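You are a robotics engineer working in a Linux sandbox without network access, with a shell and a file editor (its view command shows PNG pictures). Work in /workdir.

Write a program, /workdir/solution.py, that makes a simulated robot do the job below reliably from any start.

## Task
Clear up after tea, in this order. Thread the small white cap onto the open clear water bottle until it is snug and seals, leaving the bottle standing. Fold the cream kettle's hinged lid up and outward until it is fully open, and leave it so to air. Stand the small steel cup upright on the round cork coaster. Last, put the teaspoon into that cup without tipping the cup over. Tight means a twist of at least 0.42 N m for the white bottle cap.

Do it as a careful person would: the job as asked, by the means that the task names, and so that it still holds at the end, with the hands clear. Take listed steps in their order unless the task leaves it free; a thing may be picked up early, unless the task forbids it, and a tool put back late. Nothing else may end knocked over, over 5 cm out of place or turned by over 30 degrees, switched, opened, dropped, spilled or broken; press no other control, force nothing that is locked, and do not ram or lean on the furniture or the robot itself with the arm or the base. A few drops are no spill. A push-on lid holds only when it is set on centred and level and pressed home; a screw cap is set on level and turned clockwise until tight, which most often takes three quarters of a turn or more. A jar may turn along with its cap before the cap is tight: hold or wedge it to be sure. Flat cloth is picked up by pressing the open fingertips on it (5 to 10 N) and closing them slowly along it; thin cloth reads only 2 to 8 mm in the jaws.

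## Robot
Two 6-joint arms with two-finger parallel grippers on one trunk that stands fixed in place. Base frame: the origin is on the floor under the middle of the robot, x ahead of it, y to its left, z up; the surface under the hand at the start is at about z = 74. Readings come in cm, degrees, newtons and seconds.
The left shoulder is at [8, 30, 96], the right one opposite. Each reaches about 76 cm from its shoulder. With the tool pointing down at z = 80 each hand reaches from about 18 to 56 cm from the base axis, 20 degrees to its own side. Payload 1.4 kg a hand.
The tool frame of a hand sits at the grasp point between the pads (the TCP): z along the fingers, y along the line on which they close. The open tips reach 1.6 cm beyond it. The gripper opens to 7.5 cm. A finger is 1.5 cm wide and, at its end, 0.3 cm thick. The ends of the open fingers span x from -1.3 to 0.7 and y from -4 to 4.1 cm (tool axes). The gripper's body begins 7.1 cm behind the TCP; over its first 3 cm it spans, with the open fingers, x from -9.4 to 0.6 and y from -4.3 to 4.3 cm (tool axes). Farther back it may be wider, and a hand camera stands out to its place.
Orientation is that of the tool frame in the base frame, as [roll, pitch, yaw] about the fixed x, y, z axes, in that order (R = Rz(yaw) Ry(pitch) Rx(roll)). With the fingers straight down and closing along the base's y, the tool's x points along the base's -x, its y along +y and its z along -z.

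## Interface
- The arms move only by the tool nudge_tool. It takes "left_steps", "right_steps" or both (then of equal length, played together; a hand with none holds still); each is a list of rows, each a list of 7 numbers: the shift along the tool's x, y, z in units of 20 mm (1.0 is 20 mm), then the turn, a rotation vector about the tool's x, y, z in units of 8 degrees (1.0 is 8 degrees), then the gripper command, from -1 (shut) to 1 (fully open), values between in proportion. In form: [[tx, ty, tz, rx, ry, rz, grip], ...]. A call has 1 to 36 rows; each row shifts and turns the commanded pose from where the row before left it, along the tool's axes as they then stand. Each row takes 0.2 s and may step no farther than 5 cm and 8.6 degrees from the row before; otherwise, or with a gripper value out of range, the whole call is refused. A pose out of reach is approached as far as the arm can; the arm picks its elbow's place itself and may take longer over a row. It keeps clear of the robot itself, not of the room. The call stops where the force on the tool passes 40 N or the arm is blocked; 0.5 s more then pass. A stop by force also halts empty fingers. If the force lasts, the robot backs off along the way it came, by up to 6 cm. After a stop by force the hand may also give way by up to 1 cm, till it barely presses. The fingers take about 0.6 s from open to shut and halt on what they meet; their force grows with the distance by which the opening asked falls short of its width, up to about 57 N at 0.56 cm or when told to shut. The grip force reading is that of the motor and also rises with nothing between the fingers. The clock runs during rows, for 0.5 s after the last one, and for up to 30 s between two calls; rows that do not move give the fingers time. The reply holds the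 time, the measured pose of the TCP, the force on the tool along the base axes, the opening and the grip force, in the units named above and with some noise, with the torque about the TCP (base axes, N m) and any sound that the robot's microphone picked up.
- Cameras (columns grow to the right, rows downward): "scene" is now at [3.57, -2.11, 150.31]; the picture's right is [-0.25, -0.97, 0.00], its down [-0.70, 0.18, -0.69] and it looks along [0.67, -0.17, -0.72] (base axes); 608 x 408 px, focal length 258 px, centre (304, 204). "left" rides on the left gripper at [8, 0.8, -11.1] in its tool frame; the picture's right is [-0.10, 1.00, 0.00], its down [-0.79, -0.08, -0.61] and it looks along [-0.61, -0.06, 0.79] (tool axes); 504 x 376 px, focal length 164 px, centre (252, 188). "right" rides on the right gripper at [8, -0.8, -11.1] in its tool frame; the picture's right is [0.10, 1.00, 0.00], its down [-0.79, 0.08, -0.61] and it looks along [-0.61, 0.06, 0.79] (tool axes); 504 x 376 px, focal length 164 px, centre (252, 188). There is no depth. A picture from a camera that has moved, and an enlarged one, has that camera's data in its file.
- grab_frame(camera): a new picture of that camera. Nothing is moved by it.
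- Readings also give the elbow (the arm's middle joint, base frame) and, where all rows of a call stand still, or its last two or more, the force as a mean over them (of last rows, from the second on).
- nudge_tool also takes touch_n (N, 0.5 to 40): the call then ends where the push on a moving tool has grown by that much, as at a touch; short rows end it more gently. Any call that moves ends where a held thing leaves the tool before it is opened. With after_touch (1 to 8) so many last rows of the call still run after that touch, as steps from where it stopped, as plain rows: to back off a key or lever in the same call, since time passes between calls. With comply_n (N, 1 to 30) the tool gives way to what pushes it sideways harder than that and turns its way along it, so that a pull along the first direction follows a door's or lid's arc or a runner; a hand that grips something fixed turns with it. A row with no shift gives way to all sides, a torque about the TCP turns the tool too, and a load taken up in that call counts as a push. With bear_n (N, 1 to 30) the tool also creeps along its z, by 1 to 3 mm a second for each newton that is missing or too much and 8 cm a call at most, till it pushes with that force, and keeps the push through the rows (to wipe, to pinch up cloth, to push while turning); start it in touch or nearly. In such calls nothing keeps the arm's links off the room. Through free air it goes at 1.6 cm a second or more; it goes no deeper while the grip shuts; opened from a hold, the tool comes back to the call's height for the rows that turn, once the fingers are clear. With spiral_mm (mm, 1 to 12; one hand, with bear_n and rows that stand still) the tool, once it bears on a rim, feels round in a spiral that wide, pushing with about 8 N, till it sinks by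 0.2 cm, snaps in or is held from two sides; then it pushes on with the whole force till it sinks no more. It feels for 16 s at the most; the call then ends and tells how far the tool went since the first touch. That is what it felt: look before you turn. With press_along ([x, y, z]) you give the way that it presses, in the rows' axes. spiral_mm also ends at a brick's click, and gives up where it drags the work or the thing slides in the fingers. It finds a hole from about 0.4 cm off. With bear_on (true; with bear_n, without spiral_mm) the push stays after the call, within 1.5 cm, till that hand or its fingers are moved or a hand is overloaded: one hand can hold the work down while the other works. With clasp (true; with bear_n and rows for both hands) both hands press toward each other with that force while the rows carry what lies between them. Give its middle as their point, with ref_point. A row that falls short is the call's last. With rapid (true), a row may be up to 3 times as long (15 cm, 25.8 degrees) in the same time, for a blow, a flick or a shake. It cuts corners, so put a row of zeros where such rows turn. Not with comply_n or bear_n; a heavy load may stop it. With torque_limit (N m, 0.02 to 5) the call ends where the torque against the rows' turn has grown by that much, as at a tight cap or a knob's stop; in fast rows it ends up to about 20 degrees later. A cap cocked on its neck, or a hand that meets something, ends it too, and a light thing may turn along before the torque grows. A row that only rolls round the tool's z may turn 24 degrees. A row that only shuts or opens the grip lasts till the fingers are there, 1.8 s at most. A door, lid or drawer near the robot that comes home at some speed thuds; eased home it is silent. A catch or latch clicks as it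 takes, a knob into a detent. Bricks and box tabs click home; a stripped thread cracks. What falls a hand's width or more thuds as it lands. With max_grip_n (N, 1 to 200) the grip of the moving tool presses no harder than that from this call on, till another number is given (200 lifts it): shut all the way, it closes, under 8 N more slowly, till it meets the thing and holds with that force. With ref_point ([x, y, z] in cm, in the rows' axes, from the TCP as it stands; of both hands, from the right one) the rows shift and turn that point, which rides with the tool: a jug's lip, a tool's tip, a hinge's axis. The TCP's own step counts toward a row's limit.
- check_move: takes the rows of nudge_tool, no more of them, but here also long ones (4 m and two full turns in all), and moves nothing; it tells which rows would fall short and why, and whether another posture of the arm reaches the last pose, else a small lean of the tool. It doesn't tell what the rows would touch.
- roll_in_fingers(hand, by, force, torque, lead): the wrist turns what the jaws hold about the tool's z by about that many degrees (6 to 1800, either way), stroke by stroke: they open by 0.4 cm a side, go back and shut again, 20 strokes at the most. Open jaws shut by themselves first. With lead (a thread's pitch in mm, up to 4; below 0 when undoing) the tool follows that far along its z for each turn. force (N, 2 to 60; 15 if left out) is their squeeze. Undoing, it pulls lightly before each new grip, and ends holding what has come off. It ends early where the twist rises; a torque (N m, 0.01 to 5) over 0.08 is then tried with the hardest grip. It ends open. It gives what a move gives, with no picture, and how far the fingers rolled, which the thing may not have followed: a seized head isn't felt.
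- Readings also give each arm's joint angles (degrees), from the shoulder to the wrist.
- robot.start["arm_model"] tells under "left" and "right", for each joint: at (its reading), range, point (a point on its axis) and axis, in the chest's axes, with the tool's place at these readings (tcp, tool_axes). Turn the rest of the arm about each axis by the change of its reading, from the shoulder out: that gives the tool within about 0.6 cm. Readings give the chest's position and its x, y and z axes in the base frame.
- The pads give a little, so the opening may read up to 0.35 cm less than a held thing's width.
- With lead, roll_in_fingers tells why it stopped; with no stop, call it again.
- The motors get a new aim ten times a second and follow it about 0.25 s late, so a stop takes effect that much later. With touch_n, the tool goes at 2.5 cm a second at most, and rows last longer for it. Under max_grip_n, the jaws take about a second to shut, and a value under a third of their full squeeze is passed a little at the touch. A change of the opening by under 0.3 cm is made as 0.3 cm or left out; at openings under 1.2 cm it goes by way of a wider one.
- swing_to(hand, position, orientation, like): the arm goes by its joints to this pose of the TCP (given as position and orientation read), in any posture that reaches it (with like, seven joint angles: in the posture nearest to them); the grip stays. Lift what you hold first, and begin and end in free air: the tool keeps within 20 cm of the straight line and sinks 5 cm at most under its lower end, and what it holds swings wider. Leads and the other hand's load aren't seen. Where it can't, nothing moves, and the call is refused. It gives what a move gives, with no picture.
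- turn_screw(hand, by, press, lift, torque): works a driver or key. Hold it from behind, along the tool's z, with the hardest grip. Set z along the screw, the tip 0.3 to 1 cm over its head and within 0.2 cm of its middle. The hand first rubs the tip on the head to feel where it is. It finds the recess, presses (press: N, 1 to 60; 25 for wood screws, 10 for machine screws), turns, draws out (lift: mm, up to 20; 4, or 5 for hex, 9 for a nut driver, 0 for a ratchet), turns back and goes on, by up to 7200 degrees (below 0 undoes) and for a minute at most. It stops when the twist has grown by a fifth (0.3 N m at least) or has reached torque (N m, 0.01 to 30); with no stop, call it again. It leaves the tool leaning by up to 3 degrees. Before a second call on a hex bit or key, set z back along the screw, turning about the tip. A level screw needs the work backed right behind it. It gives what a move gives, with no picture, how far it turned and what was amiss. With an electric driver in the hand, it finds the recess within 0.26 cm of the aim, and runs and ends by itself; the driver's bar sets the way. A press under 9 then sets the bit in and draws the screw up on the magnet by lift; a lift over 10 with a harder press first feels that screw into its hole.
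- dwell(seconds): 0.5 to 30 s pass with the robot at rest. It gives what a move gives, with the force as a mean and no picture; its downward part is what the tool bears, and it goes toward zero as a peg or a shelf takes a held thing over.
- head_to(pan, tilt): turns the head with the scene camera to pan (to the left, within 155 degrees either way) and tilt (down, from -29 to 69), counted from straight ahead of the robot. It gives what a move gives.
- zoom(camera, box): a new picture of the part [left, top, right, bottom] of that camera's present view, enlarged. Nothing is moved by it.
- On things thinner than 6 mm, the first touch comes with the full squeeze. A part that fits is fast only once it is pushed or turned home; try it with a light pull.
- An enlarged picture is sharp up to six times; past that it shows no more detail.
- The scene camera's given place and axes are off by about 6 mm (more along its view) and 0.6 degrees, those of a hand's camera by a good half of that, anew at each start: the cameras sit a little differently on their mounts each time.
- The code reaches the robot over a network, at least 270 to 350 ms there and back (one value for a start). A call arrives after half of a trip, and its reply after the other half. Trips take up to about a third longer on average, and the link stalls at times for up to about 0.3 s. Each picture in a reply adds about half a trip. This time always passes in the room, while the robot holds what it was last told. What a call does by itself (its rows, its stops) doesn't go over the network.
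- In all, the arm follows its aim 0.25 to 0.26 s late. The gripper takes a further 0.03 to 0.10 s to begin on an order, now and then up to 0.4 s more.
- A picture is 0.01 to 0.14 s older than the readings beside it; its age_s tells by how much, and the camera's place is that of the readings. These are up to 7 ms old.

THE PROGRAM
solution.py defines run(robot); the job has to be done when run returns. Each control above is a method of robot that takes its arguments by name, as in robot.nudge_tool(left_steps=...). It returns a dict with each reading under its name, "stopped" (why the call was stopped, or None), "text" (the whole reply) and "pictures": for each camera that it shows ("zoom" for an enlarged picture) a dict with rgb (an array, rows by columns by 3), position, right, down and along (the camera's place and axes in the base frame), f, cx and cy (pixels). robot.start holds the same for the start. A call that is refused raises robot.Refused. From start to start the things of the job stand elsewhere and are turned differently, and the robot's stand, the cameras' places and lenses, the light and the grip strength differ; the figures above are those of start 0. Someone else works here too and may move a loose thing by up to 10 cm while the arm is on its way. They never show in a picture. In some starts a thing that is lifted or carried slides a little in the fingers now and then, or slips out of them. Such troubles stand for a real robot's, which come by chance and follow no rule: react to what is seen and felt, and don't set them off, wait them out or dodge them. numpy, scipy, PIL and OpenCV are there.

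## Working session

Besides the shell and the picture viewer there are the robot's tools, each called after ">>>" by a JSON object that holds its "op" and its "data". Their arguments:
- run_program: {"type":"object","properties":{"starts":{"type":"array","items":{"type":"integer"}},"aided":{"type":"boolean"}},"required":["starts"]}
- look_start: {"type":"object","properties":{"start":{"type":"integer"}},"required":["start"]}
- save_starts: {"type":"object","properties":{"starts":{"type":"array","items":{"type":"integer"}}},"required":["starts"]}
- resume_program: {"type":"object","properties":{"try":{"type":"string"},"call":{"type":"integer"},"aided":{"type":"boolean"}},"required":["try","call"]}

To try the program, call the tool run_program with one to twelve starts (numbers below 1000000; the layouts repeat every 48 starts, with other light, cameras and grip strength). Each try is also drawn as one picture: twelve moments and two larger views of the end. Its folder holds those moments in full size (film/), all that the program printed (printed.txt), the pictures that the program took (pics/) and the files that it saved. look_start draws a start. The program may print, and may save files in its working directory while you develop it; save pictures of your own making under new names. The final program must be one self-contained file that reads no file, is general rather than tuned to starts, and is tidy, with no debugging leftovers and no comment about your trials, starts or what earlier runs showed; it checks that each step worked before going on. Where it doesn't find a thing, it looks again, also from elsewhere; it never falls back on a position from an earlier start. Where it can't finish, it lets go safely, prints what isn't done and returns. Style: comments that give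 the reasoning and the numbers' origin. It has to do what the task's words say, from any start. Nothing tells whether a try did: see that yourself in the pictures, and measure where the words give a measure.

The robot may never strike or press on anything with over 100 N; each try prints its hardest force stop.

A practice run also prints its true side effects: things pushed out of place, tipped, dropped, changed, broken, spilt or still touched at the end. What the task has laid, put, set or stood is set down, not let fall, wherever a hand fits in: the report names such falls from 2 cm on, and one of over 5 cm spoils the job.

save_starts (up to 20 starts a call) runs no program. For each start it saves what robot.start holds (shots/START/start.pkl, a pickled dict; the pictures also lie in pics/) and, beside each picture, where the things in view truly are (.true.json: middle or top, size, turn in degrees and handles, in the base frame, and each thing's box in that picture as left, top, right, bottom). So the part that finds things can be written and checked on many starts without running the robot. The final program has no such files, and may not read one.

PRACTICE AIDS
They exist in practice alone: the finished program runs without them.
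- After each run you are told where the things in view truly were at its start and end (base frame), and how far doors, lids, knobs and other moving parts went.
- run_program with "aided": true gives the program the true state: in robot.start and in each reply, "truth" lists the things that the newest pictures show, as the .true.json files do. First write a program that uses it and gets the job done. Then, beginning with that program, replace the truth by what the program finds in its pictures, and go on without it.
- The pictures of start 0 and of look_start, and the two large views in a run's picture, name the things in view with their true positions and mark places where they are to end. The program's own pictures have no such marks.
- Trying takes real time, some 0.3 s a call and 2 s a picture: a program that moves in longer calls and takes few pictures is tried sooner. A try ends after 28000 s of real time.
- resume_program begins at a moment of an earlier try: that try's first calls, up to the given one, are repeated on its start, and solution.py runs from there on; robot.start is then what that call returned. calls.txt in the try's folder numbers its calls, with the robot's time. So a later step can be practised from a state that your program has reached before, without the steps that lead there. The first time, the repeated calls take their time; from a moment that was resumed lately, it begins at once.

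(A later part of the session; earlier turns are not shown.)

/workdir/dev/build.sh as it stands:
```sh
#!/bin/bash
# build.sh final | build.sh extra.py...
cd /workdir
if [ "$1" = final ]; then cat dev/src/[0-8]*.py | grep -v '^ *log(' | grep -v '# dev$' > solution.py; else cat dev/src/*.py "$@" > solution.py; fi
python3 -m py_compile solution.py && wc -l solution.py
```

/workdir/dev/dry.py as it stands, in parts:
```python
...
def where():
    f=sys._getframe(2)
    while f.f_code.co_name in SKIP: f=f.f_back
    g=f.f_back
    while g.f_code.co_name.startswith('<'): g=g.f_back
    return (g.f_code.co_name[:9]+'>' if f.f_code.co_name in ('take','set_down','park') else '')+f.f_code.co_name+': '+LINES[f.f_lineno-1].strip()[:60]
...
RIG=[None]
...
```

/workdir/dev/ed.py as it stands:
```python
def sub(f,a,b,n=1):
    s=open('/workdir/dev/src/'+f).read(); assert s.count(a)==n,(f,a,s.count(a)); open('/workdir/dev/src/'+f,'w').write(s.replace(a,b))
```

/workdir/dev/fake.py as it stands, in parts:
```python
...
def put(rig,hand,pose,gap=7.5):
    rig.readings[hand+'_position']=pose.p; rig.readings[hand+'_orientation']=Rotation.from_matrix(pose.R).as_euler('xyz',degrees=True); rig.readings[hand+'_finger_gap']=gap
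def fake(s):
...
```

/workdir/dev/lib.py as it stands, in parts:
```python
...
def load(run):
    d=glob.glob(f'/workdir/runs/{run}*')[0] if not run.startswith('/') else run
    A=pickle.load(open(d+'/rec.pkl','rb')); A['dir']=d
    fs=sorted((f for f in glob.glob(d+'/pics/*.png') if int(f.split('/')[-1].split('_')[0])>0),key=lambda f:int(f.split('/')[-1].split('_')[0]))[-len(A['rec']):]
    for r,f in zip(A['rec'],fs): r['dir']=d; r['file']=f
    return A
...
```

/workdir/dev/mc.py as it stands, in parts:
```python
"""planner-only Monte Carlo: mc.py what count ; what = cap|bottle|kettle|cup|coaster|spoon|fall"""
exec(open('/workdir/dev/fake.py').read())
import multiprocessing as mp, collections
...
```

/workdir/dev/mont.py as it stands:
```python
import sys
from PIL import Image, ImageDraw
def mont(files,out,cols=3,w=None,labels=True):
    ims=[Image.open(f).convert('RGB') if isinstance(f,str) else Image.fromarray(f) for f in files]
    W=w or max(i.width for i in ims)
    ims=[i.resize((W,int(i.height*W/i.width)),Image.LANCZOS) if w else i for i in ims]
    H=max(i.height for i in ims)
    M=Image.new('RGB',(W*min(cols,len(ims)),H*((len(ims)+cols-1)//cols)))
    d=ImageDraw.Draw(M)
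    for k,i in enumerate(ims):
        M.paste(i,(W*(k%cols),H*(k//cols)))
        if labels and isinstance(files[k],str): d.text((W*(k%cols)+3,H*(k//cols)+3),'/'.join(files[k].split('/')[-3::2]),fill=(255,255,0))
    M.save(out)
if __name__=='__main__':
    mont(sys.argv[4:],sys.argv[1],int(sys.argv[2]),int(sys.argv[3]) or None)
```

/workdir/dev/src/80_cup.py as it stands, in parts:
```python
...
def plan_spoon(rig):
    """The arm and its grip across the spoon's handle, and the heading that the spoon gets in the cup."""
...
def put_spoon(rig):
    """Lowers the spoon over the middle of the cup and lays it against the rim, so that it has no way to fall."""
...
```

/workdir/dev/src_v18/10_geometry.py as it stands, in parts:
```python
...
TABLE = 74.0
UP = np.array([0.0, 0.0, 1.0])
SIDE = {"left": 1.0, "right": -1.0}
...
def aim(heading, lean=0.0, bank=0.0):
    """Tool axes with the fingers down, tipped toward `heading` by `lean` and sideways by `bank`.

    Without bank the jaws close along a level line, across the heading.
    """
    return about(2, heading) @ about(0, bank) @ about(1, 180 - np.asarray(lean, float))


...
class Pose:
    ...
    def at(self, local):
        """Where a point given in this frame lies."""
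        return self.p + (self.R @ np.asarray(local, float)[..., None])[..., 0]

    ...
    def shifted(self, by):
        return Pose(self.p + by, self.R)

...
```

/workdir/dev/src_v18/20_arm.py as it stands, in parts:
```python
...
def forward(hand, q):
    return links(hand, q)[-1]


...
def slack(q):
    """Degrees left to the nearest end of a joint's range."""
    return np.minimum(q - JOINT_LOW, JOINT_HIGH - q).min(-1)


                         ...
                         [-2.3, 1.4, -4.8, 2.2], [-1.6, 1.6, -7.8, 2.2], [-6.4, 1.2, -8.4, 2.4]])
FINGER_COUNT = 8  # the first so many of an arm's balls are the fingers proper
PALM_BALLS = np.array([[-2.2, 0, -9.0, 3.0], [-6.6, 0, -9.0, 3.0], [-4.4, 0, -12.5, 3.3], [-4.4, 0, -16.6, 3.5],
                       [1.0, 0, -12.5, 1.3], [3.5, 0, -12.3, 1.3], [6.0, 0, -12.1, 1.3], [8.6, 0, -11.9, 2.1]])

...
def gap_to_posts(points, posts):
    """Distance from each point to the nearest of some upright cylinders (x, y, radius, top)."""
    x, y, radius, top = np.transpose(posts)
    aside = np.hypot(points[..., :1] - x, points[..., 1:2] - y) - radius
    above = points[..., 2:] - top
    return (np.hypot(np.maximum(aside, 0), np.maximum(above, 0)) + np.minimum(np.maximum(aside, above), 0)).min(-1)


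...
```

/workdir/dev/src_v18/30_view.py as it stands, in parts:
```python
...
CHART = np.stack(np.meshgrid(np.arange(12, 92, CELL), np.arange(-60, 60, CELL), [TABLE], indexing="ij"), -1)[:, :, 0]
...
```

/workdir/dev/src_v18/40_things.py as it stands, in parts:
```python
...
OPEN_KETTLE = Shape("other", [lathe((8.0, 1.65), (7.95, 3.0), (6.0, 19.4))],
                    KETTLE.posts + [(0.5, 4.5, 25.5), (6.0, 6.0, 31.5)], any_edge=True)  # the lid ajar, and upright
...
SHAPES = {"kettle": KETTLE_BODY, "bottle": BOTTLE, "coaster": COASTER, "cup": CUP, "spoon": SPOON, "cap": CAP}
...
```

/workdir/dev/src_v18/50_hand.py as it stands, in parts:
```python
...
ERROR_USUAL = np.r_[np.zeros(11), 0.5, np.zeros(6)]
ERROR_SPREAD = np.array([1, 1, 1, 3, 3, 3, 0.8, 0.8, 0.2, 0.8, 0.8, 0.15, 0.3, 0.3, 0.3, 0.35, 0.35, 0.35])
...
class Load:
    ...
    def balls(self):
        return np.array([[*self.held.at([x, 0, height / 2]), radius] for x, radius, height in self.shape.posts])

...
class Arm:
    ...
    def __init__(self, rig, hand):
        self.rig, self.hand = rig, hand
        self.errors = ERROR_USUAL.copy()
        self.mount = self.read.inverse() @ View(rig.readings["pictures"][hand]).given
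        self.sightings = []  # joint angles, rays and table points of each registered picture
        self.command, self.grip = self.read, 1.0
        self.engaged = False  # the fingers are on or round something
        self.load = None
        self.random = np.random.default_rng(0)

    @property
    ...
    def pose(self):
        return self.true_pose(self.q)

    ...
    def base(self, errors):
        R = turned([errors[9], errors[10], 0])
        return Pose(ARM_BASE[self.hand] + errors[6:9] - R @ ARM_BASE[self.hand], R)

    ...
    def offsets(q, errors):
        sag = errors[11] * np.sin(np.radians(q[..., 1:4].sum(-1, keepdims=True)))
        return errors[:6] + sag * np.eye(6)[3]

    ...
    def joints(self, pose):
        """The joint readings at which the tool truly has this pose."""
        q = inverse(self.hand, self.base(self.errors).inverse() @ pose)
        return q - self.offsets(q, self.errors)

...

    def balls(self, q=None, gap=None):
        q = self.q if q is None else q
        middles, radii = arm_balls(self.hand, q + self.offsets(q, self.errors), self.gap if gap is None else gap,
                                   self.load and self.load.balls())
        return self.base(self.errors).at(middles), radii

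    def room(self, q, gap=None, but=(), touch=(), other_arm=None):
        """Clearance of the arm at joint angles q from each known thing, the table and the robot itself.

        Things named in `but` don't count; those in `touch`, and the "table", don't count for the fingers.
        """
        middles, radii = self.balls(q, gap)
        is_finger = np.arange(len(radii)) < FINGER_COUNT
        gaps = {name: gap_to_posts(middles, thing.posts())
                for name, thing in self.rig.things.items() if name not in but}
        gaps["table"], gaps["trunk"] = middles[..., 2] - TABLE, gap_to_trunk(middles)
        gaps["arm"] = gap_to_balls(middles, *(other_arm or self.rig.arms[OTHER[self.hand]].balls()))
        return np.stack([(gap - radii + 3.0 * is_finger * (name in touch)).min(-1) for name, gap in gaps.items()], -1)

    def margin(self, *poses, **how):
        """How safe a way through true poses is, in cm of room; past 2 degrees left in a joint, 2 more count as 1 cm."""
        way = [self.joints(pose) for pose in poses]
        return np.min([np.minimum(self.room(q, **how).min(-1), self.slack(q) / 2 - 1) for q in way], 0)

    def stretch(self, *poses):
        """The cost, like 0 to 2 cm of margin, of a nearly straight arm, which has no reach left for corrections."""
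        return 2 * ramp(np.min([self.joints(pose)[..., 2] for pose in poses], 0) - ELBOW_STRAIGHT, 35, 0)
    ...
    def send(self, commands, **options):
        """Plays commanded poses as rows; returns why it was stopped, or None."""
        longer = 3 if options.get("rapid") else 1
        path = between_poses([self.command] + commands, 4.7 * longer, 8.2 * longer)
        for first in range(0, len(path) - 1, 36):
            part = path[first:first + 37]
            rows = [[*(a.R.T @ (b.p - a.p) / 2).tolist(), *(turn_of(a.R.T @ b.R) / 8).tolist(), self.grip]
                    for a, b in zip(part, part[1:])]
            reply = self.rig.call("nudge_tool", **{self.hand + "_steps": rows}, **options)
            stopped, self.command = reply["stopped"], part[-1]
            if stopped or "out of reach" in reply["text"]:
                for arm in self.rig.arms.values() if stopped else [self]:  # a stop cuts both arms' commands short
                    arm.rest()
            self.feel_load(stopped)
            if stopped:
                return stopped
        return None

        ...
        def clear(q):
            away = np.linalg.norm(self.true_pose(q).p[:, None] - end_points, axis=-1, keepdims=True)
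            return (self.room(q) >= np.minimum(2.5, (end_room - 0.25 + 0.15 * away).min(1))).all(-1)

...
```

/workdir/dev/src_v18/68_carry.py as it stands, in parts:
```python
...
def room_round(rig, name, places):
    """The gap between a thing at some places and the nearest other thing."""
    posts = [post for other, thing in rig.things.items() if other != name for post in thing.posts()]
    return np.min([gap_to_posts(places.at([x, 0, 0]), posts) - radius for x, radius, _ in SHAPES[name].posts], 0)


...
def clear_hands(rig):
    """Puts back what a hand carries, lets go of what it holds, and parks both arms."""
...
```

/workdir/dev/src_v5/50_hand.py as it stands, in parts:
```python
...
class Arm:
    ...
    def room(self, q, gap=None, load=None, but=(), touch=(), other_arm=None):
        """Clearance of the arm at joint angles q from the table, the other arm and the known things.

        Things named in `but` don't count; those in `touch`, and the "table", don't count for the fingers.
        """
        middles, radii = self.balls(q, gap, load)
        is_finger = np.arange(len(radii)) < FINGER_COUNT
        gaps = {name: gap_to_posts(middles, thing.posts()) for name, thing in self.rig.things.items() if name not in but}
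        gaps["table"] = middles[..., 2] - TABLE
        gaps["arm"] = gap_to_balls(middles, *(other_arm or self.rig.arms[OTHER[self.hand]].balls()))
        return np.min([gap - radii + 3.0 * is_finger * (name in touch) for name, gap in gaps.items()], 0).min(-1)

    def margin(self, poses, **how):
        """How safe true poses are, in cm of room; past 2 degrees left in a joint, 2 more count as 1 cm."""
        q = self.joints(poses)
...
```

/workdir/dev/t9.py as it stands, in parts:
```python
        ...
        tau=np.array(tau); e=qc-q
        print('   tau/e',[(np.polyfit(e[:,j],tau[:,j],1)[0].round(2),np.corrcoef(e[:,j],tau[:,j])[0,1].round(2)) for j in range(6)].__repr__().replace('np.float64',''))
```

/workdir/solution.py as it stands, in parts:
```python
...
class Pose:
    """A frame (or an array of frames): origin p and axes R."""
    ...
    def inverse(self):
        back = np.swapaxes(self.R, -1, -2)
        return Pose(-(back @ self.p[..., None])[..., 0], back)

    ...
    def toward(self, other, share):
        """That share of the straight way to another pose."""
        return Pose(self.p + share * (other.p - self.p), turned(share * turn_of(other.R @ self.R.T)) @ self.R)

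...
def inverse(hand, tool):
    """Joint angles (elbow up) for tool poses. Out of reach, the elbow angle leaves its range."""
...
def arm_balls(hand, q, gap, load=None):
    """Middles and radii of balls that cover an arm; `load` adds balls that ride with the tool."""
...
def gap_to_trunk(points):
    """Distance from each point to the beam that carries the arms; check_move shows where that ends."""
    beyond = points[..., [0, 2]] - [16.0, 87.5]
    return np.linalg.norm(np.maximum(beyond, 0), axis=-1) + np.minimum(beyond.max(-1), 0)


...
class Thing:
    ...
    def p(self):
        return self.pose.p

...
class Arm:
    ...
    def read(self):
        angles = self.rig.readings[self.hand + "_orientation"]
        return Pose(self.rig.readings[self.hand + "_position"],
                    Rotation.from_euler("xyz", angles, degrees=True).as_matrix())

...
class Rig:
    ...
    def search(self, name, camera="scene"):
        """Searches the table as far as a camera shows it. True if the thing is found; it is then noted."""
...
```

```bash
cd /workdir && cp dev/final_v18.py solution.py; cat > dev/p1.py <<'EOF'
exec(open('/workdir/dev/lib.py').read())
import re,collections
D=pickle.load(open(glob.glob('/workdir/runs/090*/probe.pkl')[0],'rb'))
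C=collections.Counter(); B=[]
for hand,gap,way,t in D:
    m=re.search(r"\(row (\d+): ([^;]*);",t)
    C[(m.group(2),int(m.group(1))>6) if m else t[:40]]+=1
    if m and 'body' in m.group(2) and int(m.group(1))>6:
        k=int(m.group(1))-1; P=Pose(*way[k-1]).toward(Pose(*way[k]),0.5); B.append((hand,gap,P))
print(C)
if __name__=='__main__':
    rows=[]
    for hand,gap,P in B:
        m,r=arm_balls(hand,inverse(hand,P),gap); g=gap_to_trunk(m)-r; rows.append((g.min(),g.argmin(),gap,*m[g.argmin()]))
    rows=np.array(rows)
    for b in np.unique(rows[:,1]):
        for wide in (0,1):
            s=rows[(rows[:,1]==b)&((rows[:,2]>5)==wide)]
            if len(s): print(int(b),wide,len(s),np.percentile(s[:,0],[0,25,50,75,100]))
EOF
python3 dev/p1.py
```

```text
Counter({("the arm would meet the robot's body", True): 644, 'every row is in reach': 15, ('the arm would meet the other arm', True): 1})
0 0 17 [-2.07 -0.58 -0.23  0.37  1.06]
0 1 15 [-2.01 -0.27  0.25  0.35  1.68]
1 0 17 [-0.85  0.01  0.28  0.6   2.81]
1 1 16 [-0.72 -0.11  0.21  0.46  1.73]
2 0 11 [-0.69  0.14  0.25  0.46  2.64]
2 1 13 [-0.77 -0.53 -0.19  0.21  0.38]
3 0 13 [-1.05 -0.63 -0.29 -0.08  0.64]
3 1 12 [-1.17 -0.84 -0.42  0.2   0.55]
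4 0 16 [-1.49 -1.19 -0.67 -0.31  0.29]
4 1 17 [-1.57 -1.05 -0.78 -0.18  0.2 ]
5 0 15 [-1.58 -1.07 -0.55 -0.2   0.17]
5 1 15 [-1.26 -0.87 -0.55 -0.24  0.55]
6 0 24 [-1.68 -0.84 -0.55 -0.32  0.46]
6 1 31 [-1.53 -1.02 -0.6  -0.34  1.36]
7 0 20 [-1.7  -1.07 -0.85 -0.38  0.57]
7 1 32 [-1.73 -1.06 -0.81 -0.44  0.44]
8 0 16 [-1.1  -0.36 -0.13  0.34  1.68]
8 1 20 [-1.44 -1.03 -0.95 -0.24  0.75]
9 0 19 [-1.48 -1.09 -0.86  0.12  0.77]
9 1 14 [-1.61 -1.21 -0.6  -0.23  0.31]
10 0 21 [-0.76 -0.31 -0.06  0.44  2.15]
10 1 21 [-0.76 -0.31  0.14  0.6   1.77]
11 0 26 [-0.94 -0.22  0.1   0.28  1.4 ]
11 1 20 [-1.72 -0.43  0.06  0.51  1.07]
13 0 3 [-0.44 -0.1   0.24  0.91  1.59]
13 1 1 [0.28 0.28 0.28 0.28 0.28]
14 0 1 [0.71 0.71 0.71 0.71 0.71]
14 1 1 [0.47 0.47 0.47 0.47 0.47]
15 0 9 [-1.25 -0.71 -0.53 -0.4   0.08]
15 1 1 [-0.34 -0.34 -0.34 -0.34 -0.34]
19 0 94 [-2.42 -1.29 -0.84 -0.42  2.93]
19 1 92 [-2.36 -0.93 -0.65 -0.31  4.97]
20 0 1 [-1.04 -1.04 -1.04 -1.04 -1.04]
```

```bash
cd /workdir && cmp solution.py dev/final_v18.py; cat > dev/p2.py <<'EOF'
__name__='x'
exec(open('/workdir/dev/p1.py').read())
M=np.array([arm_balls(h,inverse(h,P),g)[0] for h,g,P in B]); r=arm_balls('left',np.zeros(6),3)[1]
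def gaps(p,kind):
    b=M[...,[0,2]]-p[:2]
    if kind==0: g=np.linalg.norm(np.maximum(b,0),axis=-1)+np.minimum(b.max(-1),0)
    else: g=b.max(-1)
    return g-r
for kind in (0,1):
    for z in (87.5,88.5,89.5,90.5,92,94):
        g=gaps(np.array([16,z]),kind).min(-1); print(kind,z,np.percentile(g,[0,2,25,50,75,90,98,100]))
g=gaps(np.array([16,87.5]),0)
for i in np.argsort(-g.min(-1))[:14]:
    k=g[i].argmin(); k2=(M[i,:20,0]-r[:20]).argmin(); print(B[i][0][0],round(g[i,k],1),k,M[i,k],k2,M[i,k2])
P=Pose([22.21,-12.99,78.6],Rotation.from_euler('xyz',[176.8,30,36.7],degrees=True).as_matrix())
m,r_=arm_balls('left',inverse('left',P),3); g=gap_to_trunk(m)-r_; print(g.min(),g.argmin(),m[g.argmin()])
EOF
python3 dev/p2.py | tail -28
```

```text
Counter({("the arm would meet the robot's body", True): 644, 'every row is in reach': 15, ('the arm would meet the other arm', True): 1})
0 87.5 [-2.42 -1.91 -0.93 -0.47  0.13  0.46  1.37  4.97]
0 88.5 [-2.98 -2.49 -1.08 -0.6  -0.05  0.37  1.33  3.97]
0 89.5 [-3.98 -3.3  -1.31 -0.72 -0.17  0.33  1.06  2.97]
0 90.5 [-4.98 -3.97 -1.55 -0.81 -0.23  0.28  1.    2.81]
0 92 [-6.48 -5.41 -1.97 -0.93 -0.32  0.27  0.94  2.64]
0 94 [-8.48 -6.86 -2.5  -1.07 -0.43  0.21  0.7   2.38]
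1 87.5 [-2.42 -1.93 -0.94 -0.52  0.01  0.41  1.33  4.45]
1 88.5 [-2.98 -2.49 -1.12 -0.65 -0.11  0.37  1.33  3.46]
1 89.5 [-3.98 -3.3  -1.35 -0.75 -0.2   0.32  1.06  2.97]
1 90.5 [-4.98 -3.97 -1.55 -0.84 -0.25  0.28  1.    2.81]
1 92 [-6.48 -5.41 -1.97 -0.95 -0.32  0.27  0.94  2.34]
1 94 [-8.48 -6.86 -2.51 -1.1  -0.43  0.21  0.7   2.34]
l 5.0 19 [12.59 24.25 94.57] 19 [12.59 24.25 94.57]
l 3.3 19 [12.26 32.89 92.88] 19 [12.26 32.89 92.88]
l 2.9 19 [13.21 29.21 92.53] 19 [13.21 29.21 92.53]
r 2.8 1 [ 19.51 -36.52  83.01] 19 [ 11.77 -33.89  96.4 ]
r 2.6 2 [ 19.64 -21.35  87.52] 19 [ 10.91 -23.91  98.99]
r 2.2 1 [ 18.92 -28.22  78.6 ] 19 [ 12.19 -25.21  92.44]
r 2.1 10 [20.55 -1.72 85.84] 10 [20.55 -1.72 85.84]
r 1.8 10 [20.17  9.27 84.94] 10 [20.17  9.27 84.94]
l 1.7 1 [18.43 20.13 78.99] 19 [12.19 26.21 92.51]
r 1.7 0 [ 18.38 -20.26  83.68] 19 [ 12.85 -25.54  97.83]
l 1.7 8 [18.74 30.6  90.25] 19 [ 9.68 23.81 91.76]
r 1.6 13 [20.59  6.37 87.03] 13 [20.59  6.37 87.03]
l 1.4 11 [19.8   4.16 85.25] 11 [19.8   4.16 85.25]
r 1.4 6 [ 19.56 -10.18  80.25] 6 [ 19.56 -10.18  80.25]
1.084754990041525 11 [ 19.18 -11.3   88.93]
```

```bash
cd /workdir && cat > dev/p3.py <<'EOF'
__name__='x'
exec(open('/workdir/dev/p1.py').read())
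M=np.array([arm_balls(h,inverse(h,P),g)[0] for h,g,P in B]); r=arm_balls('left',np.zeros(6),3)[1]
g=gap_to_trunk(M)-r; k=g.argmin(1); gm=g.min(1); W=M[np.arange(len(M)),k]
for name,sel in (('tips',k<4),('fing',(k>=4)&(k<10)),('body',(k>=10)&(k<15)),('cam',k==19)):
    print(name)
    for lo,hi in ((0,6),(6,12),(12,20),(20,40)):
        print('  y',lo,hi,end=' ')
        for zl,zh in ((70,80),(80,84),(84,87.5),(87.5,100)):
            s=sel&(abs(W[:,1])>=lo)&(abs(W[:,1])<hi)&(W[:,2]>=zl)&(W[:,2]<zh)
            print(f'z{zl}:',s.sum(),np.percentile(gm[s],[0,50,100]).round(1) if s.any() else '',end=' ')
        print()
EOF
python3 dev/p3.py | tail -20
```

```text
tips
  y 0 6 z70: 11 [-2.  -0.3  0.2] z80: 7 [0.2 0.4 0.6] z84: 10 [-1.1 -0.2  0.4] z87.5: 1 [0.5 0.5 0.5] 
  y 6 12 z70: 8 [-0.8  0.1  0.4] z80: 11 [0.3 0.5 0.7] z84: 13 [-1.2 -0.4  0.3] z87.5: 0  
  y 12 20 z70: 6 [-2.1 -0.2  0.7] z80: 5 [0.1 0.3 0.4] z84: 8 [-0.8  0.1  1.1] z87.5: 1 [-0.6 -0.6 -0.6] 
  y 20 40 z70: 10 [-1.5 -0.3  2.2] z80: 12 [-0.2  0.5  2.8] z84: 8 [-1.1 -0.5  0.6] z87.5: 3 [-0.9 -0.8  2.6] 
fing
  y 0 6 z70: 0  z80: 2 [-0.6 -0.5 -0.4] z84: 17 [-1.7 -0.2  0.4] z87.5: 22 [-1.7 -0.7  0.5] 
  y 6 12 z70: 0  z80: 4 [-1.4 -0.7  1.4] z84: 26 [-1.6 -0.6  0.6] z87.5: 16 [-1.1 -0.6  0.3] 
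  y 12 20 z70: 1 [-0.3 -0.3 -0.3] z80: 6 [-1.1 -0.8 -0.4] z84: 30 [-1.5 -0.8  0.2] z87.5: 25 [-1.7 -0.3  1.2] 
  y 20 40 z70: 3 [-0.4 -0.4 -0.3] z80: 11 [-1.1 -0.5  0.3] z84: 42 [-1.6 -1.   0.2] z87.5: 34 [-1.7 -0.6  1.7] 
body
  y 0 6 z70: 0  z80: 6 [-0.6 -0.   0.3] z84: 9 [-0.5  0.3  2.1] z87.5: 11 [-0.4  0.5  1.1] 
  y 6 12 z70: 0  z80: 5 [-0.9  0.2  0.5] z84: 9 [0.2 0.6 1.8] z87.5: 6 [-0.5  0.7  1.3] 
  y 12 20 z70: 1 [-0.1 -0.1 -0.1] z80: 6 [-0.8 -0.1  0.2] z84: 8 [-0.4 -0.1  0.6] z87.5: 13 [-0.5  0.   0.7] 
  y 20 40 z70: 1 [-0.6 -0.6 -0.6] z80: 5 [-0.8 -0.4  0. ] z84: 8 [-0.9 -0.3  0.6] z87.5: 4 [-0.2 -0.1 -0. ] 
cam
  y 0 6 z70: 3 [-0.9 -0.8 -0.7] z80: 14 [-1.2 -0.4  0.3] z84: 16 [-1.9 -0.8  0.5] z87.5: 5 [-2.  -1.8 -0.5] 
  y 6 12 z70: 1 [-2.1 -2.1 -2.1] z80: 18 [-1.8 -0.4  0.6] z84: 15 [-2.2 -1.1  0.1] z87.5: 8 [-1.9 -1.2  0.5] 
  y 12 20 z70: 5 [-2.4 -0.6  0.2] z80: 18 [-1.3 -0.5  0.5] z84: 18 [-2.2 -0.7  0.3] z87.5: 7 [-1.9 -1.4  0.4] 
  y 20 40 z70: 4 [-0.9 -0.8  0.4] z80: 9 [-0.9 -0.5 -0.4] z84: 27 [-2.4 -0.8  0.3] z87.5: 14 [-1.9 -0.7  5. ] 
```

```bash
cd /workdir && python3 - <<'EOF'
exec(open('dev/ed.py').read())
sub('50_hand.py','''        self.load = None
        self.random''','''        self.load = None
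        self.barred = []  # joint angles that the robot wouldn't go to, lest the arm meet its body
        self.random''')
sub('50_hand.py','''    def balls(self, q=None, gap=None):
        q = self.q if q is None else q
        middles, radii = arm_balls(self.hand, q + self.offsets(q, self.errors), self.gap if gap is None else gap,
                                   self.load and self.load.balls())
        return self.base(self.errors).at(middles), radii
''','''    def balls(self, q=None, gap=None, errors=None):
        q = self.q if q is None else q
        errors = self.errors if errors is None else errors
        middles, radii = arm_balls(self.hand, q + self.offsets(q, errors), self.gap if gap is None else gap,
                                   self.load and self.load.balls())
        return self.base(errors).at(middles), radii
''')
sub('50_hand.py','''        gaps["table"], gaps["trunk"] = middles[..., 2] - TABLE, gap_to_trunk(middles)
''','''        gaps["table"] = middles[..., 2] - TABLE
        # The robot keeps off its trunk by its own readings, and up to 1 cm farther with the gripper's corners.
        as_read, _ = self.balls(q, gap, 0 * self.errors)
        is_corner = np.isin(np.arange(len(radii)), CORNER_BALLS)
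        gaps["trunk"] = np.minimum(gap_to_trunk(middles), gap_to_trunk(as_read) - 1.0 * is_corner)
''')
sub('20_arm.py','''FINGER_COUNT = 8  # the first so many of an arm's balls are the fingers proper
''','''FINGER_COUNT = 8  # the first so many of an arm's balls are the fingers proper
CORNER_BALLS = (10, 11, 13)  # these lie along the outer edge of the gripper's body
''')
sub('50_hand.py','''        way = [self.joints(pose) for pose in poses]
        return np.min([np.minimum(self.room(q, **how).min(-1), self.slack(q) / 2 - 1) for q in way], 0)
''','''        way = [self.joints(pose) for pose in poses]
        margin = np.min([np.minimum(self.room(q, **how).min(-1), self.slack(q) / 2 - 1) for q in way], 0)
        is_barred = np.any([np.abs(q - barred).max(-1) < 10 for q in way for barred in self.barred], 0)
        return np.where(is_barred, -1.0, margin)
''')
sub('50_hand.py','''            stopped, self.command = reply["stopped"], part[-1]
''','''            stopped, self.command = reply["stopped"], part[-1]
            if "meet the robot's body" in reply["text"]:
                self.barred.append(inverse(self.hand, path[-1]))
''')
EOF
cat dev/mc2.py | head -50; cat dev/fake.py | head -60
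```

```text
"""dry-runs the cases that mc.py found infeasible, with bring_out"""
__name__='x'
exec(open('/workdir/dev/mc.py').read().replace('def one(','def one_mc('))
exec(open('/workdir/dev/dry.py').read())
def log(*a):
    if a[0]=='put back' or str(a[0]).startswith('get at'): OUT.append(' '.join(f'{x:.1f}' if isinstance(x,(float,np.floating)) else str(x) for x in a[2:]))
OUT=[]; where=lambda:""
for what in sys.argv[1].split(','):
  for job,_,note in pickle.load(open(f'/tmp/mc_{what}.pkl','rb')):
    rig,n,later,cup_on=setup(*job); RIG[0]=rig; OUT.clear()
    for h,a in rig.arms.items(): put(rig,h,forward(h,a.joints(Pose([27,38*SIDE[h],97],aim(15*SIDE[h])))))
    r0=fake(job[0]); rig.chart=(None,np.float32((CHART[...,0]>24)&(gap_to_posts(CHART,[p for t in r0.things.values() for p in t.posts()])>0)))
    if n=='coaster': later(); cup_on(); n='spoon'
    for k in range(3):
        try: {'spoon':put_spoon,'cap':cap_bottle}[n](rig); OUT.append('OK'); break
        except Setback as e: OUT.append(str(e).replace('there is no safe way to ','')[:8]); rig.things[n].fit=rig.things[n].shown=1; clear_hands(rig)
    print(what,job[0],' | '.join(OUT))
"""a rig without a robot, with the things where they truly are"""
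exec(open('/workdir/dev/lib.py').read())
def truth_of(s):
    T={}
    for f in glob.glob(f'/workdir/shots/{s}/pics/*.true.json'):
        J=json.load(open(f)); T.update({t['name']:t for t in (J if isinstance(J,list) else J['things'])})
    return T
def put(rig,hand,pose,gap=7.5):
    rig.readings[hand+'_position']=pose.p; rig.readings[hand+'_orientation']=Rotation.from_matrix(pose.R).as_euler('xyz',degrees=True); rig.readings[hand+'_finger_gap']=gap
def fake(s):
    class R: start=pickle.load(open(f'/workdir/shots/{s}/start.pkl','rb'))
    rig=Rig(R); T=truth_of(s)
    for n in SHAPES:
        if NAMES[n] in T:
            c,y=truthxy(T,n); rig.things[n]=Thing(KETTLE if n=="kettle" else SHAPES[n],Pose([*c,TABLE],about(2,y)),1,1)
    for h in SIDE: put(rig,h,Pose([27,38*SIDE[h],97],aim(15*SIDE[h])))
    rig.whole['scene']=View(R.start['pictures']['scene'])
    return rig
```

```bash
cd /workdir && grep -c barred dev/src/50_hand.py; cat dev/mc.py | head -45; cat > dev/p4.py <<'EOF'
exec(open('/workdir/dev/fake.py').read())
L=[]
def log(*a): L.append(a)
for s in (35,):
  for seed in range(14):
    rig=fake(s); rng=np.random.default_rng(seed)
    for h,a in rig.arms.items():
        a.errors=ERROR_USUAL+0.8*ERROR_SPREAD*rng.normal(size=18); put(rig,h,forward(h,a.joints(Pose([27,38*SIDE[h],97],aim(15*SIDE[h])))))
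    rig.things.pop('cap'); rig.things['kettle'].shape=OPEN_KETTLE
    rig.things['cup'].pose=rig.things['coaster'].pose.shifted(0.6*UP); L.clear()
    try:
        arm,grip,h=plan_spoon(rig); m,r=arm.balls(arm.joints(grip),3,0*arm.errors); g=gap_to_trunk(m)-r
        print(s,L[-1][1:],round(L[0][-1],1),'read gap',g.min().round(1),g.argmin())
    except Setback as e: print(s,e)
EOF
OMP_NUM_THREADS=1 python3 dev/p4.py | sed 's/np.float64//g'
```

```text
4
"""planner-only Monte Carlo: mc.py what count ; what = cap|bottle|kettle|cup|coaster|spoon|fall"""
exec(open('/workdir/dev/fake.py').read())
import multiprocessing as mp, collections
def setup(s,seed,what):
    rnd=np.random.default_rng(1000*s+seed); rig=fake(s); rig.whole['scene'].pose=Pose([3.5,0,150],rig.whole['scene'].pose.R)
    for h,a in rig.arms.items():
        a.errors=ERROR_USUAL+0.8*ERROR_SPREAD*rnd.normal(size=18).clip(-1.6,1.6)
    T=rig.things
    def later():
        T.pop('cap',None); T['kettle'].shape=OPEN_KETTLE
    def cup_on(): T['cup']=Thing(CUP,T['coaster'].pose.shifted(0.6*UP),1,1)
    if what in('spoon','fall'): later(); cup_on()
    if what in('cup','cupfall'): later()
    n={'fall':'spoon','cupfall':'cup','capfall':'cap'}.get(what,what); t=T[n]; others=[p for m,o in T.items() if m!=n for p in o.posts()]
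    for _ in range(300):
        if what.endswith('fall'):
            goal=T[{'spoon':'cup','cup':'coaster','cap':'bottle'}[n]].p
            p=t.p+rnd.uniform(0,1)*(goal-t.p)+rnd.uniform(0,10)*level(rnd.uniform(0,360)); p[2]=TABLE
            new=Thing(t.shape,Pose(p,about(2,rnd.uniform(0,360))),1,1)
        else: new=Thing(t.shape,t.pose.shifted(rnd.uniform(4,10)*level(rnd.uniform(0,360))),1,1)
        if new.p[0]>24 and all(np.hypot(x-a,y-b)>r+c+(-1 if what=='fall' else 0.5) for x,y,r,_ in new.posts() for a,b,c,_ in others): T[n]=new; break
    return rig,n,later,cup_on
def one(job):
    s,seed,what=job; rig,n,later,cup_on=setup(*job); T=rig.things
    note=f"{n} {T[n].p[:2].round()} y{bearing(T[n].pose.R[:,0]):.0f} "+' '.join(f"{m[:3]}{(o.p-T[n].p)[:2].round()}" for m,o in T.items() if m!=n and np.linalg.norm(o.p-T[n].p)<20)
    try:
        if n in('cap','bottle'): plan_hold(rig)
        if n in('bottle','kettle'): T.pop('cap'); plan_lid(rig)
        if n not in('cap','spoon'): later(); plan_cup(rig); cup_on()
        if n not in('cap','cup'): plan_spoon(rig)
    except Setback as e: return job,str(e)[24:],note
    return job,None,note
if __name__=='__main__':
  for what in sys.argv[1].split(','):
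    t0=time.time()
    with mp.Pool(2) as P: R=P.map(one,[(s,k,what) for s in range(48) for k in range(int(sys.argv[2]))],chunksize=4)
    F=[r for r in R if r[1]]; print(what,len(F),'of',len(R),dict(collections.Counter(r[1] for r in F)),round(time.time()-t0),'s')
    pickle.dump(F,open(f'/tmp/mc_{what}.pkl','wb'))
    for r in F[:int(sys.argv[3]) if len(sys.argv)>3 else 0]: print('  ',r[0][:2],r[2])
35 ('left', (0.0), (-15.0), (75.0)) 0.7 read gap 0.8 19
35 ('left', (180.0), (30.0), (75.0)) 1.4 read gap 2.4 11
35 ('left', (0.0), (-15.0), (75.0)) 0.7 read gap 0.8 19
35 ('left', (0.0), (-15.0), (60.0)) 0.7 read gap 1.8 19
35 ('left', (180.0), (30.0), (75.0)) 1.9 read gap 3.2 11
35 ('left', (180.0), (30.0), (75.0)) 1.9 read gap 3.4 11
35 ('left', (0.0), (-15.0), (75.0)) 0.7 read gap 0.8 19
35 ('left', (0.0), (-15.0), (75.0)) 0.7 read gap 1.2 19
35 ('left', (180.0), (30.0), (75.0)) 1.9 read gap 3.1 11
35 ('left', (180.0), (30.0), (75.0)) 1.4 read gap 2.4 11
35 ('left', (0.0), (-15.0), (75.0)) 0.7 read gap 1.0 19
35 ('left', (180.0), (30.0), (75.0)) 1.2 read gap 2.2 11
35 ('left', (180.0), (30.0), (75.0)) 1.9 read gap 3.5 11
35 there is no safe way to take the spoon to the cup
```

```bash
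cd /workdir && python3 - <<'EOF'
exec(open('dev/ed.py').read())
sub('68_carry.py','''    """The gap between a thing at some places and the nearest other thing."""
    posts = [post for other, thing in rig.things.items() if other != name for post in thing.posts()]
    return np.min([gap_to_posts(places.at([x, 0, 0]), posts) - radius for x, radius, _ in SHAPES[name].posts], 0)
''','''    """The gap between a thing at some places and the nearest other thing, or the robot's trunk."""
    posts = [post for other, thing in rig.things.items() if other != name for post in thing.posts()]
    own = [(places.at([x, 0, 0]), radius) for x, radius, _ in SHAPES[name].posts]
    return np.min([np.minimum(gap_to_posts(at, posts), gap_to_trunk(at)) - radius for at, radius in own], 0)
''')
EOF
cat > dev/mc3.py <<'EOF'
"""spoon step, dry, on unmoved layouts with many arm errors"""
__name__='x'
exec(open('/workdir/dev/dry.py').read())
import collections
def log(*a):
    if a[0]=='put back' or str(a[0]).startswith('get at'): OUT.append(' '.join(f'{x:.1f}' if isinstance(x,(float,np.floating)) else str(x) for x in a[2:]))
OUT=[]; where=lambda:""; C=collections.Counter()
for s in range(48):
  if fake(s).things['spoon'].p[0]>31.5: continue
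  for seed in range(60 if s==35 else 10):
    rig=fake(s); rng=np.random.default_rng(seed); RIG[0]=rig; OUT.clear(); rig.whole['scene'].pose=Pose([3.5,0,150],rig.whole['scene'].pose.R)
    rig.chart=(None,np.float32((CHART[...,0]>19)&(gap_to_posts(CHART,[p for t in rig.things.values() for p in t.posts()])>0)))
    for h,a in rig.arms.items():
        a.errors=ERROR_USUAL+0.8*ERROR_SPREAD*rng.normal(size=18); put(rig,h,forward(h,a.joints(Pose([27,38*SIDE[h],97],aim(15*SIDE[h])))))
    rig.things.pop('cap'); rig.things['kettle'].shape=OPEN_KETTLE; rig.things['cup'].pose=rig.things['coaster'].pose.shifted(0.6*UP)
    try: plan_spoon(rig); C['direct']+=1; continue
    except Setback: pass
    for k in range(3):
        try: put_spoon(rig); OUT.append('OK'); break
        except Setback as e: OUT.append(str(e).replace('there is no safe way to ','')[:8]); rig.things['spoon'].fit=rig.things['spoon'].shown=1; clear_hands(rig)
    C[OUT[-1]]+=1; print(s,seed,' | '.join(OUT))
print(C)
EOF
export OMP_NUM_THREADS=1; timeout 550 python3 dev/mc3.py 2>&1 | tail -16 | cut -c1-170
```

```text
35 13 right 2.3 | 6.0 -4.0 8.7 0.9 1.3 | take the | OK
Counter({'direct': 199, 'OK': 1})
```

```bash
cd /workdir && export OMP_NUM_THREADS=1; timeout 400 python3 dev/mc.py spoon,fall,coaster,cup 3 && timeout 170 python3 dev/mc2.py spoon,fall,coaster 2>&1 | awk '{print $1, $NF}' | sort | uniq -c
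```

```text
spoon 2 of 144 {'take the spoon to the cup': 2} 22 s
fall 15 of 144 {'take the spoon to the cup': 15} 21 s
coaster 1 of 144 {'take the spoon to the cup': 1} 118 s
cup 0 of 144 {} 103 s
      1 coaster OK
     14 fall OK
      1 fall t
      2 spoon OK
```

```bash
cd /workdir && cp -r dev/src dev/src_v19 && dev/build.sh final && python3 dev/lint.py && cp solution.py dev/final_v19.py; cat > dev/x64.py <<'EOF'
STEPS = STEPS[2:]
_gt = gap_to_trunk
def gap_to_trunk(points): return _gt(points) + 2.5
EOF
dev/build.sh dev/x64.py
```

```text
1901 solution.py
undefined []
1979 solution.py
```

>>> {"op": "run_program", "data": {"starts": [659], "aided": true}}

```text
start 659: the program ran to its end; ended at 159 s after 116 calls; force stops 0; side effects: none; picture: runs/091_start659/film.png
truly, at the start (base frame, cm): water bottle middle [26.9, 10.5, 82.9], turned 85.0 degrees; kettle lid middle [56.3, -6.3, 93.9], turned to -0.0 degrees (shut 0.0, open 82.0); steel cup middle [36.1, -22.3, 76.6], turned -117.0 degrees; coaster middle [39.2, 4.3, 74.3], turned -93.0 degrees; teaspoon middle [25.3, -10.2, 74.7], turned 40.0 degrees; white bottle cap middle [46.0, 19.6, 74.8], turned -180.0 degrees; kettle switch middle [61.5, -16.1, 76.2], turned to -0.0 degrees (shut 0.0, open 14.0); kettle middle [59.1, -6.4, 83.8], turned 0.0 degrees; wipe pack lid middle [69.5, 36.5, 79.0], turned to -0.0 degrees (shut 0.0, open 150.0); wet wipe pack middle [69.5, 36.5, 76.6], turned 112.0 degrees; battery middle [55.5, -56.0, 74.5], turned 90.0 degrees; battery middle [58.0, -56.0, 74.5], turned -100.0 degrees; drying cloth middle [72.9, -42.2, 74.1], its own corners [[83.5, -26.3, 74.2], [57.9, -31.3, 74.5], [62.7, -57.2, 74.1], [88.2, -52.1, 74.3]],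 100% lying open; used battery box middle [53.0, -65.5, 76.2], turned -180.0 degrees
truly, at the end (base frame, cm): water bottle middle [26.9, 10.5, 82.9], turned 85.0 degrees; kettle lid middle [56.3, -6.3, 93.9], turned to -0.0 degrees (shut 0.0, open 82.0); steel cup middle [38.7, 3.7, 77.2], turned -113.0 degrees; coaster middle [39.2, 4.3, 74.3], turned -93.0 degrees; teaspoon middle [37.6, 1.0, 79.4], turned 74.0 degrees; white bottle cap middle [46.0, 19.6, 74.8], turned -180.0 degrees; battery middle [55.5, -56.0, 74.5], turned 90.0 degrees; battery middle [58.0, -56.0, 74.5], turned -100.0 degrees; used battery box middle [53.0, -65.5, 76.2], turned -180.0 degrees
truly, parts that move: kettle lid turns from 0 (shut) to 82 (open) degrees: -0 at the start, -0 to -0 on the way, -0 at the end; kettle switch turns from 0 (shut) to 14 (open) degrees: -0 at the start, -0 to -0 on the way, -0 at the end; wipe pack lid turns from 0 (shut) to 150 (open) degrees: -0 at the start, -0 to -0 on the way, -0 at the end
All is done.
```

```bash
cd /workdir && cp dev/final_v19.py solution.py; grep -h "^handle\|spoon plan\|^SETBACK\|^put back\|^take the spoon" runs/091*/log.txt | cut -c1-110
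```

```text
take the spoon to the cup plan left 1.87
spoon plan left 0.0 -5.0 75.0
handle 73.82 0.82 1.0 teaspoon:[37.6, 1.0, 79.4] y74.0 t40
```

```bash
cd /workdir && cat >> dev/x64.py <<'EOF'
_ps = plan_spoon
def plan_spoon(rig):
    global SPOON_LEANS
    keep, SPOON_LEANS = SPOON_LEANS, (25, 30)
    try: return _ps(rig)
    finally: SPOON_LEANS = keep
EOF
dev/build.sh dev/x64.py
```

```text
1985 solution.py
```

>>> {"op": "run_program", "data": {"starts": [659], "aided": true}}

```text
start 659: the program ran to its end; ended at 263 s after 298 calls; force stops 0; side effects: none; picture: runs/092_start659/film.png
truly, at the start (base frame, cm): water bottle middle [26.9, 10.5, 82.9], turned 85.0 degrees; kettle lid middle [56.3, -6.3, 93.9], turned to -0.0 degrees (shut 0.0, open 82.0); steel cup middle [36.1, -22.3, 76.6], turned -117.0 degrees; coaster middle [39.2, 4.3, 74.3], turned -93.0 degrees; teaspoon middle [25.3, -10.2, 74.7], turned 40.0 degrees; white bottle cap middle [46.0, 19.6, 74.8], turned -180.0 degrees; kettle switch middle [61.5, -16.1, 76.2], turned to -0.0 degrees (shut 0.0, open 14.0); kettle middle [59.1, -6.4, 83.8], turned 0.0 degrees; wipe pack lid middle [69.5, 36.5, 79.0], turned to -0.0 degrees (shut 0.0, open 150.0); wet wipe pack middle [69.5, 36.5, 76.6], turned 112.0 degrees; battery middle [55.5, -56.0, 74.5], turned 90.0 degrees; battery middle [58.0, -56.0, 74.5], turned -100.0 degrees; drying cloth middle [72.9, -42.2, 74.1], its own corners [[83.5, -26.3, 74.2], [57.9, -31.3, 74.5], [62.7, -57.2, 74.1], [88.2, -52.1, 74.3]], 100% lying open; used battery box middle [53.0, -65.5, 76.2], turned -180.0 degrees
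truly, at the end (base frame, cm): water bottle middle [26.9, 10.5, 82.9], turned 85.0 degrees; kettle lid middle [56.3, -6.3, 93.9], turned to -0.0 degrees (shut 0.0, open 82.0); steel cup middle [38.8, 4.2, 77.2], turned -113.0 degrees; coaster middle [39.2, 4.3, 74.3], turned -93.0 degrees; teaspoon middle [25.3, -10.2, 74.7], turned 40.0 degrees; white bottle cap middle [46.0, 19.6, 74.8], turned -180.0 degrees; battery middle [55.5, -56.0, 74.5], turned 90.0 degrees; battery middle [58.0, -56.0, 74.5], turned -100.0 degrees; used battery box middle [53.0, -65.5, 76.2], turned -180.0 degrees
truly, parts that move: kettle lid turns from 0 (shut) to 82 (open) degrees: -0 at the start, -0 to -0 on the way, -0 at the end; kettle switch turns from 0 (shut) to 14 (open) degrees: -0 at the start, -0 to -0 on the way, -0 at the end; wipe pack lid turns from 0 (shut) to 150 (open) degrees: -0 at the start, -0 to -0 on the way, -0 at the end
Setback: the cup isn't where it was.
Setback: the left hand was held up on its way.
Setback: there is no safe way to take the spoon to the cup.
Setback: there is no safe way to take the spoon to the cup.
Setback: there is no safe way to take the spoon to the cup.
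Setback: there is no safe way to take the spoon to the cup.
Setback: there is no safe way to take the spoon to the cup.
Setback: there is no safe way to take the spoon to the cup.
Setback: there is no safe way to take the spoon to the cup.
Setback: there is no safe way to take the spoon to the cup.
Setback: there is no safe way to take the spoon to the cup.
Setback: there is no safe way to take the spoon to the cup.
Setback: there is no safe way to take the spoon to the cup.
Setback: there is no safe way to take the spoon to the cup.
Not done: put the spoon into the cup.
```

```bash
cd /workdir && cp dev/final_v19.py solution.py; grep -h "^handle\|spoon plan\|^SETBACK\|^put back\|^take the spoon" runs/092*/log.txt | cut -c1-110
```

```text
SETBACK the cup isn't where it was
take the spoon to the cup plan left 2.31
spoon plan left 180.0 25.0 75.0
SETBACK the left hand was held up on its way
SETBACK there is no safe way to take the spoon to the cup
SETBACK there is no safe way to take the spoon to the cup
SETBACK there is no safe way to take the spoon to the cup
SETBACK there is no safe way to take the spoon to the cup
SETBACK there is no safe way to take the spoon to the cup
SETBACK there is no safe way to take the spoon to the cup
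SETBACK there is no safe way to take the spoon to the cup
SETBACK there is no safe way to take the spoon to the cup
SETBACK there is no safe way to take the spoon to the cup
SETBACK there is no safe way to take the spoon to the cup
SETBACK there is no safe way to take the spoon to the cup
SETBACK there is no safe way to take the spoon to the cup
```

```bash
cd /workdir; grep -h "^again cup" runs/092*/log.txt | cut -c1-150 | head -4; sed -i 's/+ 2.5/+ 2.0/' dev/x64.py; dev/build.sh dev/x64.py
```

```text
again cup right [ 36.55 -22.33  74.  ] [ 36.98 -21.98  74.  ] 0.24 0.82 steel cup:[37.8, -28.0, 76.6] y-117.0 t0
again cup scene [ 36.55 -22.33  74.  ] [ 35.81 -21.97  74.  ] 0.05 0.9 steel cup:[37.8, -28.0, 76.6] y-117.0 t0
again cup right [ 38.29 -28.11  74.  ] [ 38.23 -28.1   74.  ] 1.0 0.86 steel cup:[37.8, -28.0, 76.6] y-117.0 t0
again cup right [ 38.23 -28.1   74.  ] [ 38.24 -28.05  74.  ] 1.0 0.81 steel cup:[37.8, -28.0, 76.6] y-117.0 t0
1985 solution.py
```

>>> {"op": "run_program", "data": {"starts": [659], "aided": true}}

```text
start 659: the program ran to its end; ended at 273 s after 209 calls; force stops 0; side effects: none; picture: runs/093_start659/film.png
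truly, at the start (base frame, cm): water bottle middle [26.9, 10.5, 82.9], turned 85.0 degrees; kettle lid middle [56.3, -6.3, 93.9], turned to -0.0 degrees (shut 0.0, open 82.0); steel cup middle [36.1, -22.3, 76.6], turned -117.0 degrees; coaster middle [39.2, 4.3, 74.3], turned -93.0 degrees; teaspoon middle [25.3, -10.2, 74.7], turned 40.0 degrees; white bottle cap middle [46.0, 19.6, 74.8], turned -180.0 degrees; kettle switch middle [61.5, -16.1, 76.2], turned to -0.0 degrees (shut 0.0, open 14.0); kettle middle [59.1, -6.4, 83.8], turned 0.0 degrees; wipe pack lid middle [69.5, 36.5, 79.0], turned to -0.0 degrees (shut 0.0, open 150.0); wet wipe pack middle [69.5, 36.5, 76.6], turned 112.0 degrees; battery middle [55.5, -56.0, 74.5], turned 90.0 degrees; battery middle [58.0, -56.0, 74.5], turned -100.0 degrees; drying cloth middle [72.9, -42.2, 74.1], its own corners [[83.5, -26.3, 74.2], [57.9, -31.3, 74.5], [62.7, -57.2, 74.1], [88.2, -52.1, 74.3]], 100% lying open; used battery box middle [53.0, -65.5, 76.2], turned -180.0 degrees
truly, at the end (base frame, cm): water bottle middle [26.9, 10.5, 82.9], turned 85.0 degrees; kettle lid middle [56.3, -6.3, 93.9], turned to -0.0 degrees (shut 0.0, open 82.0); steel cup middle [38.6, 4.2, 77.2], turned -112.0 degrees; coaster middle [39.2, 4.3, 74.3], turned -93.0 degrees; teaspoon middle [37.7, 1.4, 79.4], turned 76.0 degrees; white bottle cap middle [46.0, 19.6, 74.8], turned -180.0 degrees; battery middle [55.5, -56.0, 74.5], turned 90.0 degrees; battery middle [58.0, -56.0, 74.5], turned -100.0 degrees; used battery box middle [53.0, -65.5, 76.2], turned -180.0 degrees
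truly, parts that move: kettle lid turns from 0 (shut) to 82 (open) degrees: -0 at the start, -0 to -0 on the way, -0 at the end; kettle switch turns from 0 (shut) to 14 (open) degrees: -0 at the start, -0 to -0 on the way, -0 at the end; wipe pack lid turns from 0 (shut) to 150 (open) degrees: -0 at the start, -0 to -0 on the way, -0 at the end
Setback: the spoon isn't between the fingers.
Setback: there is no safe way to take the spoon to the cup.
All is done.
```

```bash
cd /workdir && cp dev/final_v19.py solution.py; grep -h "^handle\|spoon plan\|^SETBACK\|^put back" runs/093*/log.txt | cut -c1-110 | uniq
```

```text
spoon plan left 180.0 25.0 75.0
SETBACK the spoon isn't between the fingers
get at the spoon plan left 2.91
put back spoon 4.0 -6.0 9.81 0.94 1.3
SETBACK there is no safe way to take the spoon to the cup
spoon plan left 180.0 25.0 75.0
handle 75.73 0.84 1.0 teaspoon:[37.7, 1.4, 79.4] y76.0 t40
```

```bash
cd /workdir; dev/build.sh final && cmp solution.py dev/final_v19.py && python3 dev/lint.py
```

```text
1901 solution.py
undefined []
```

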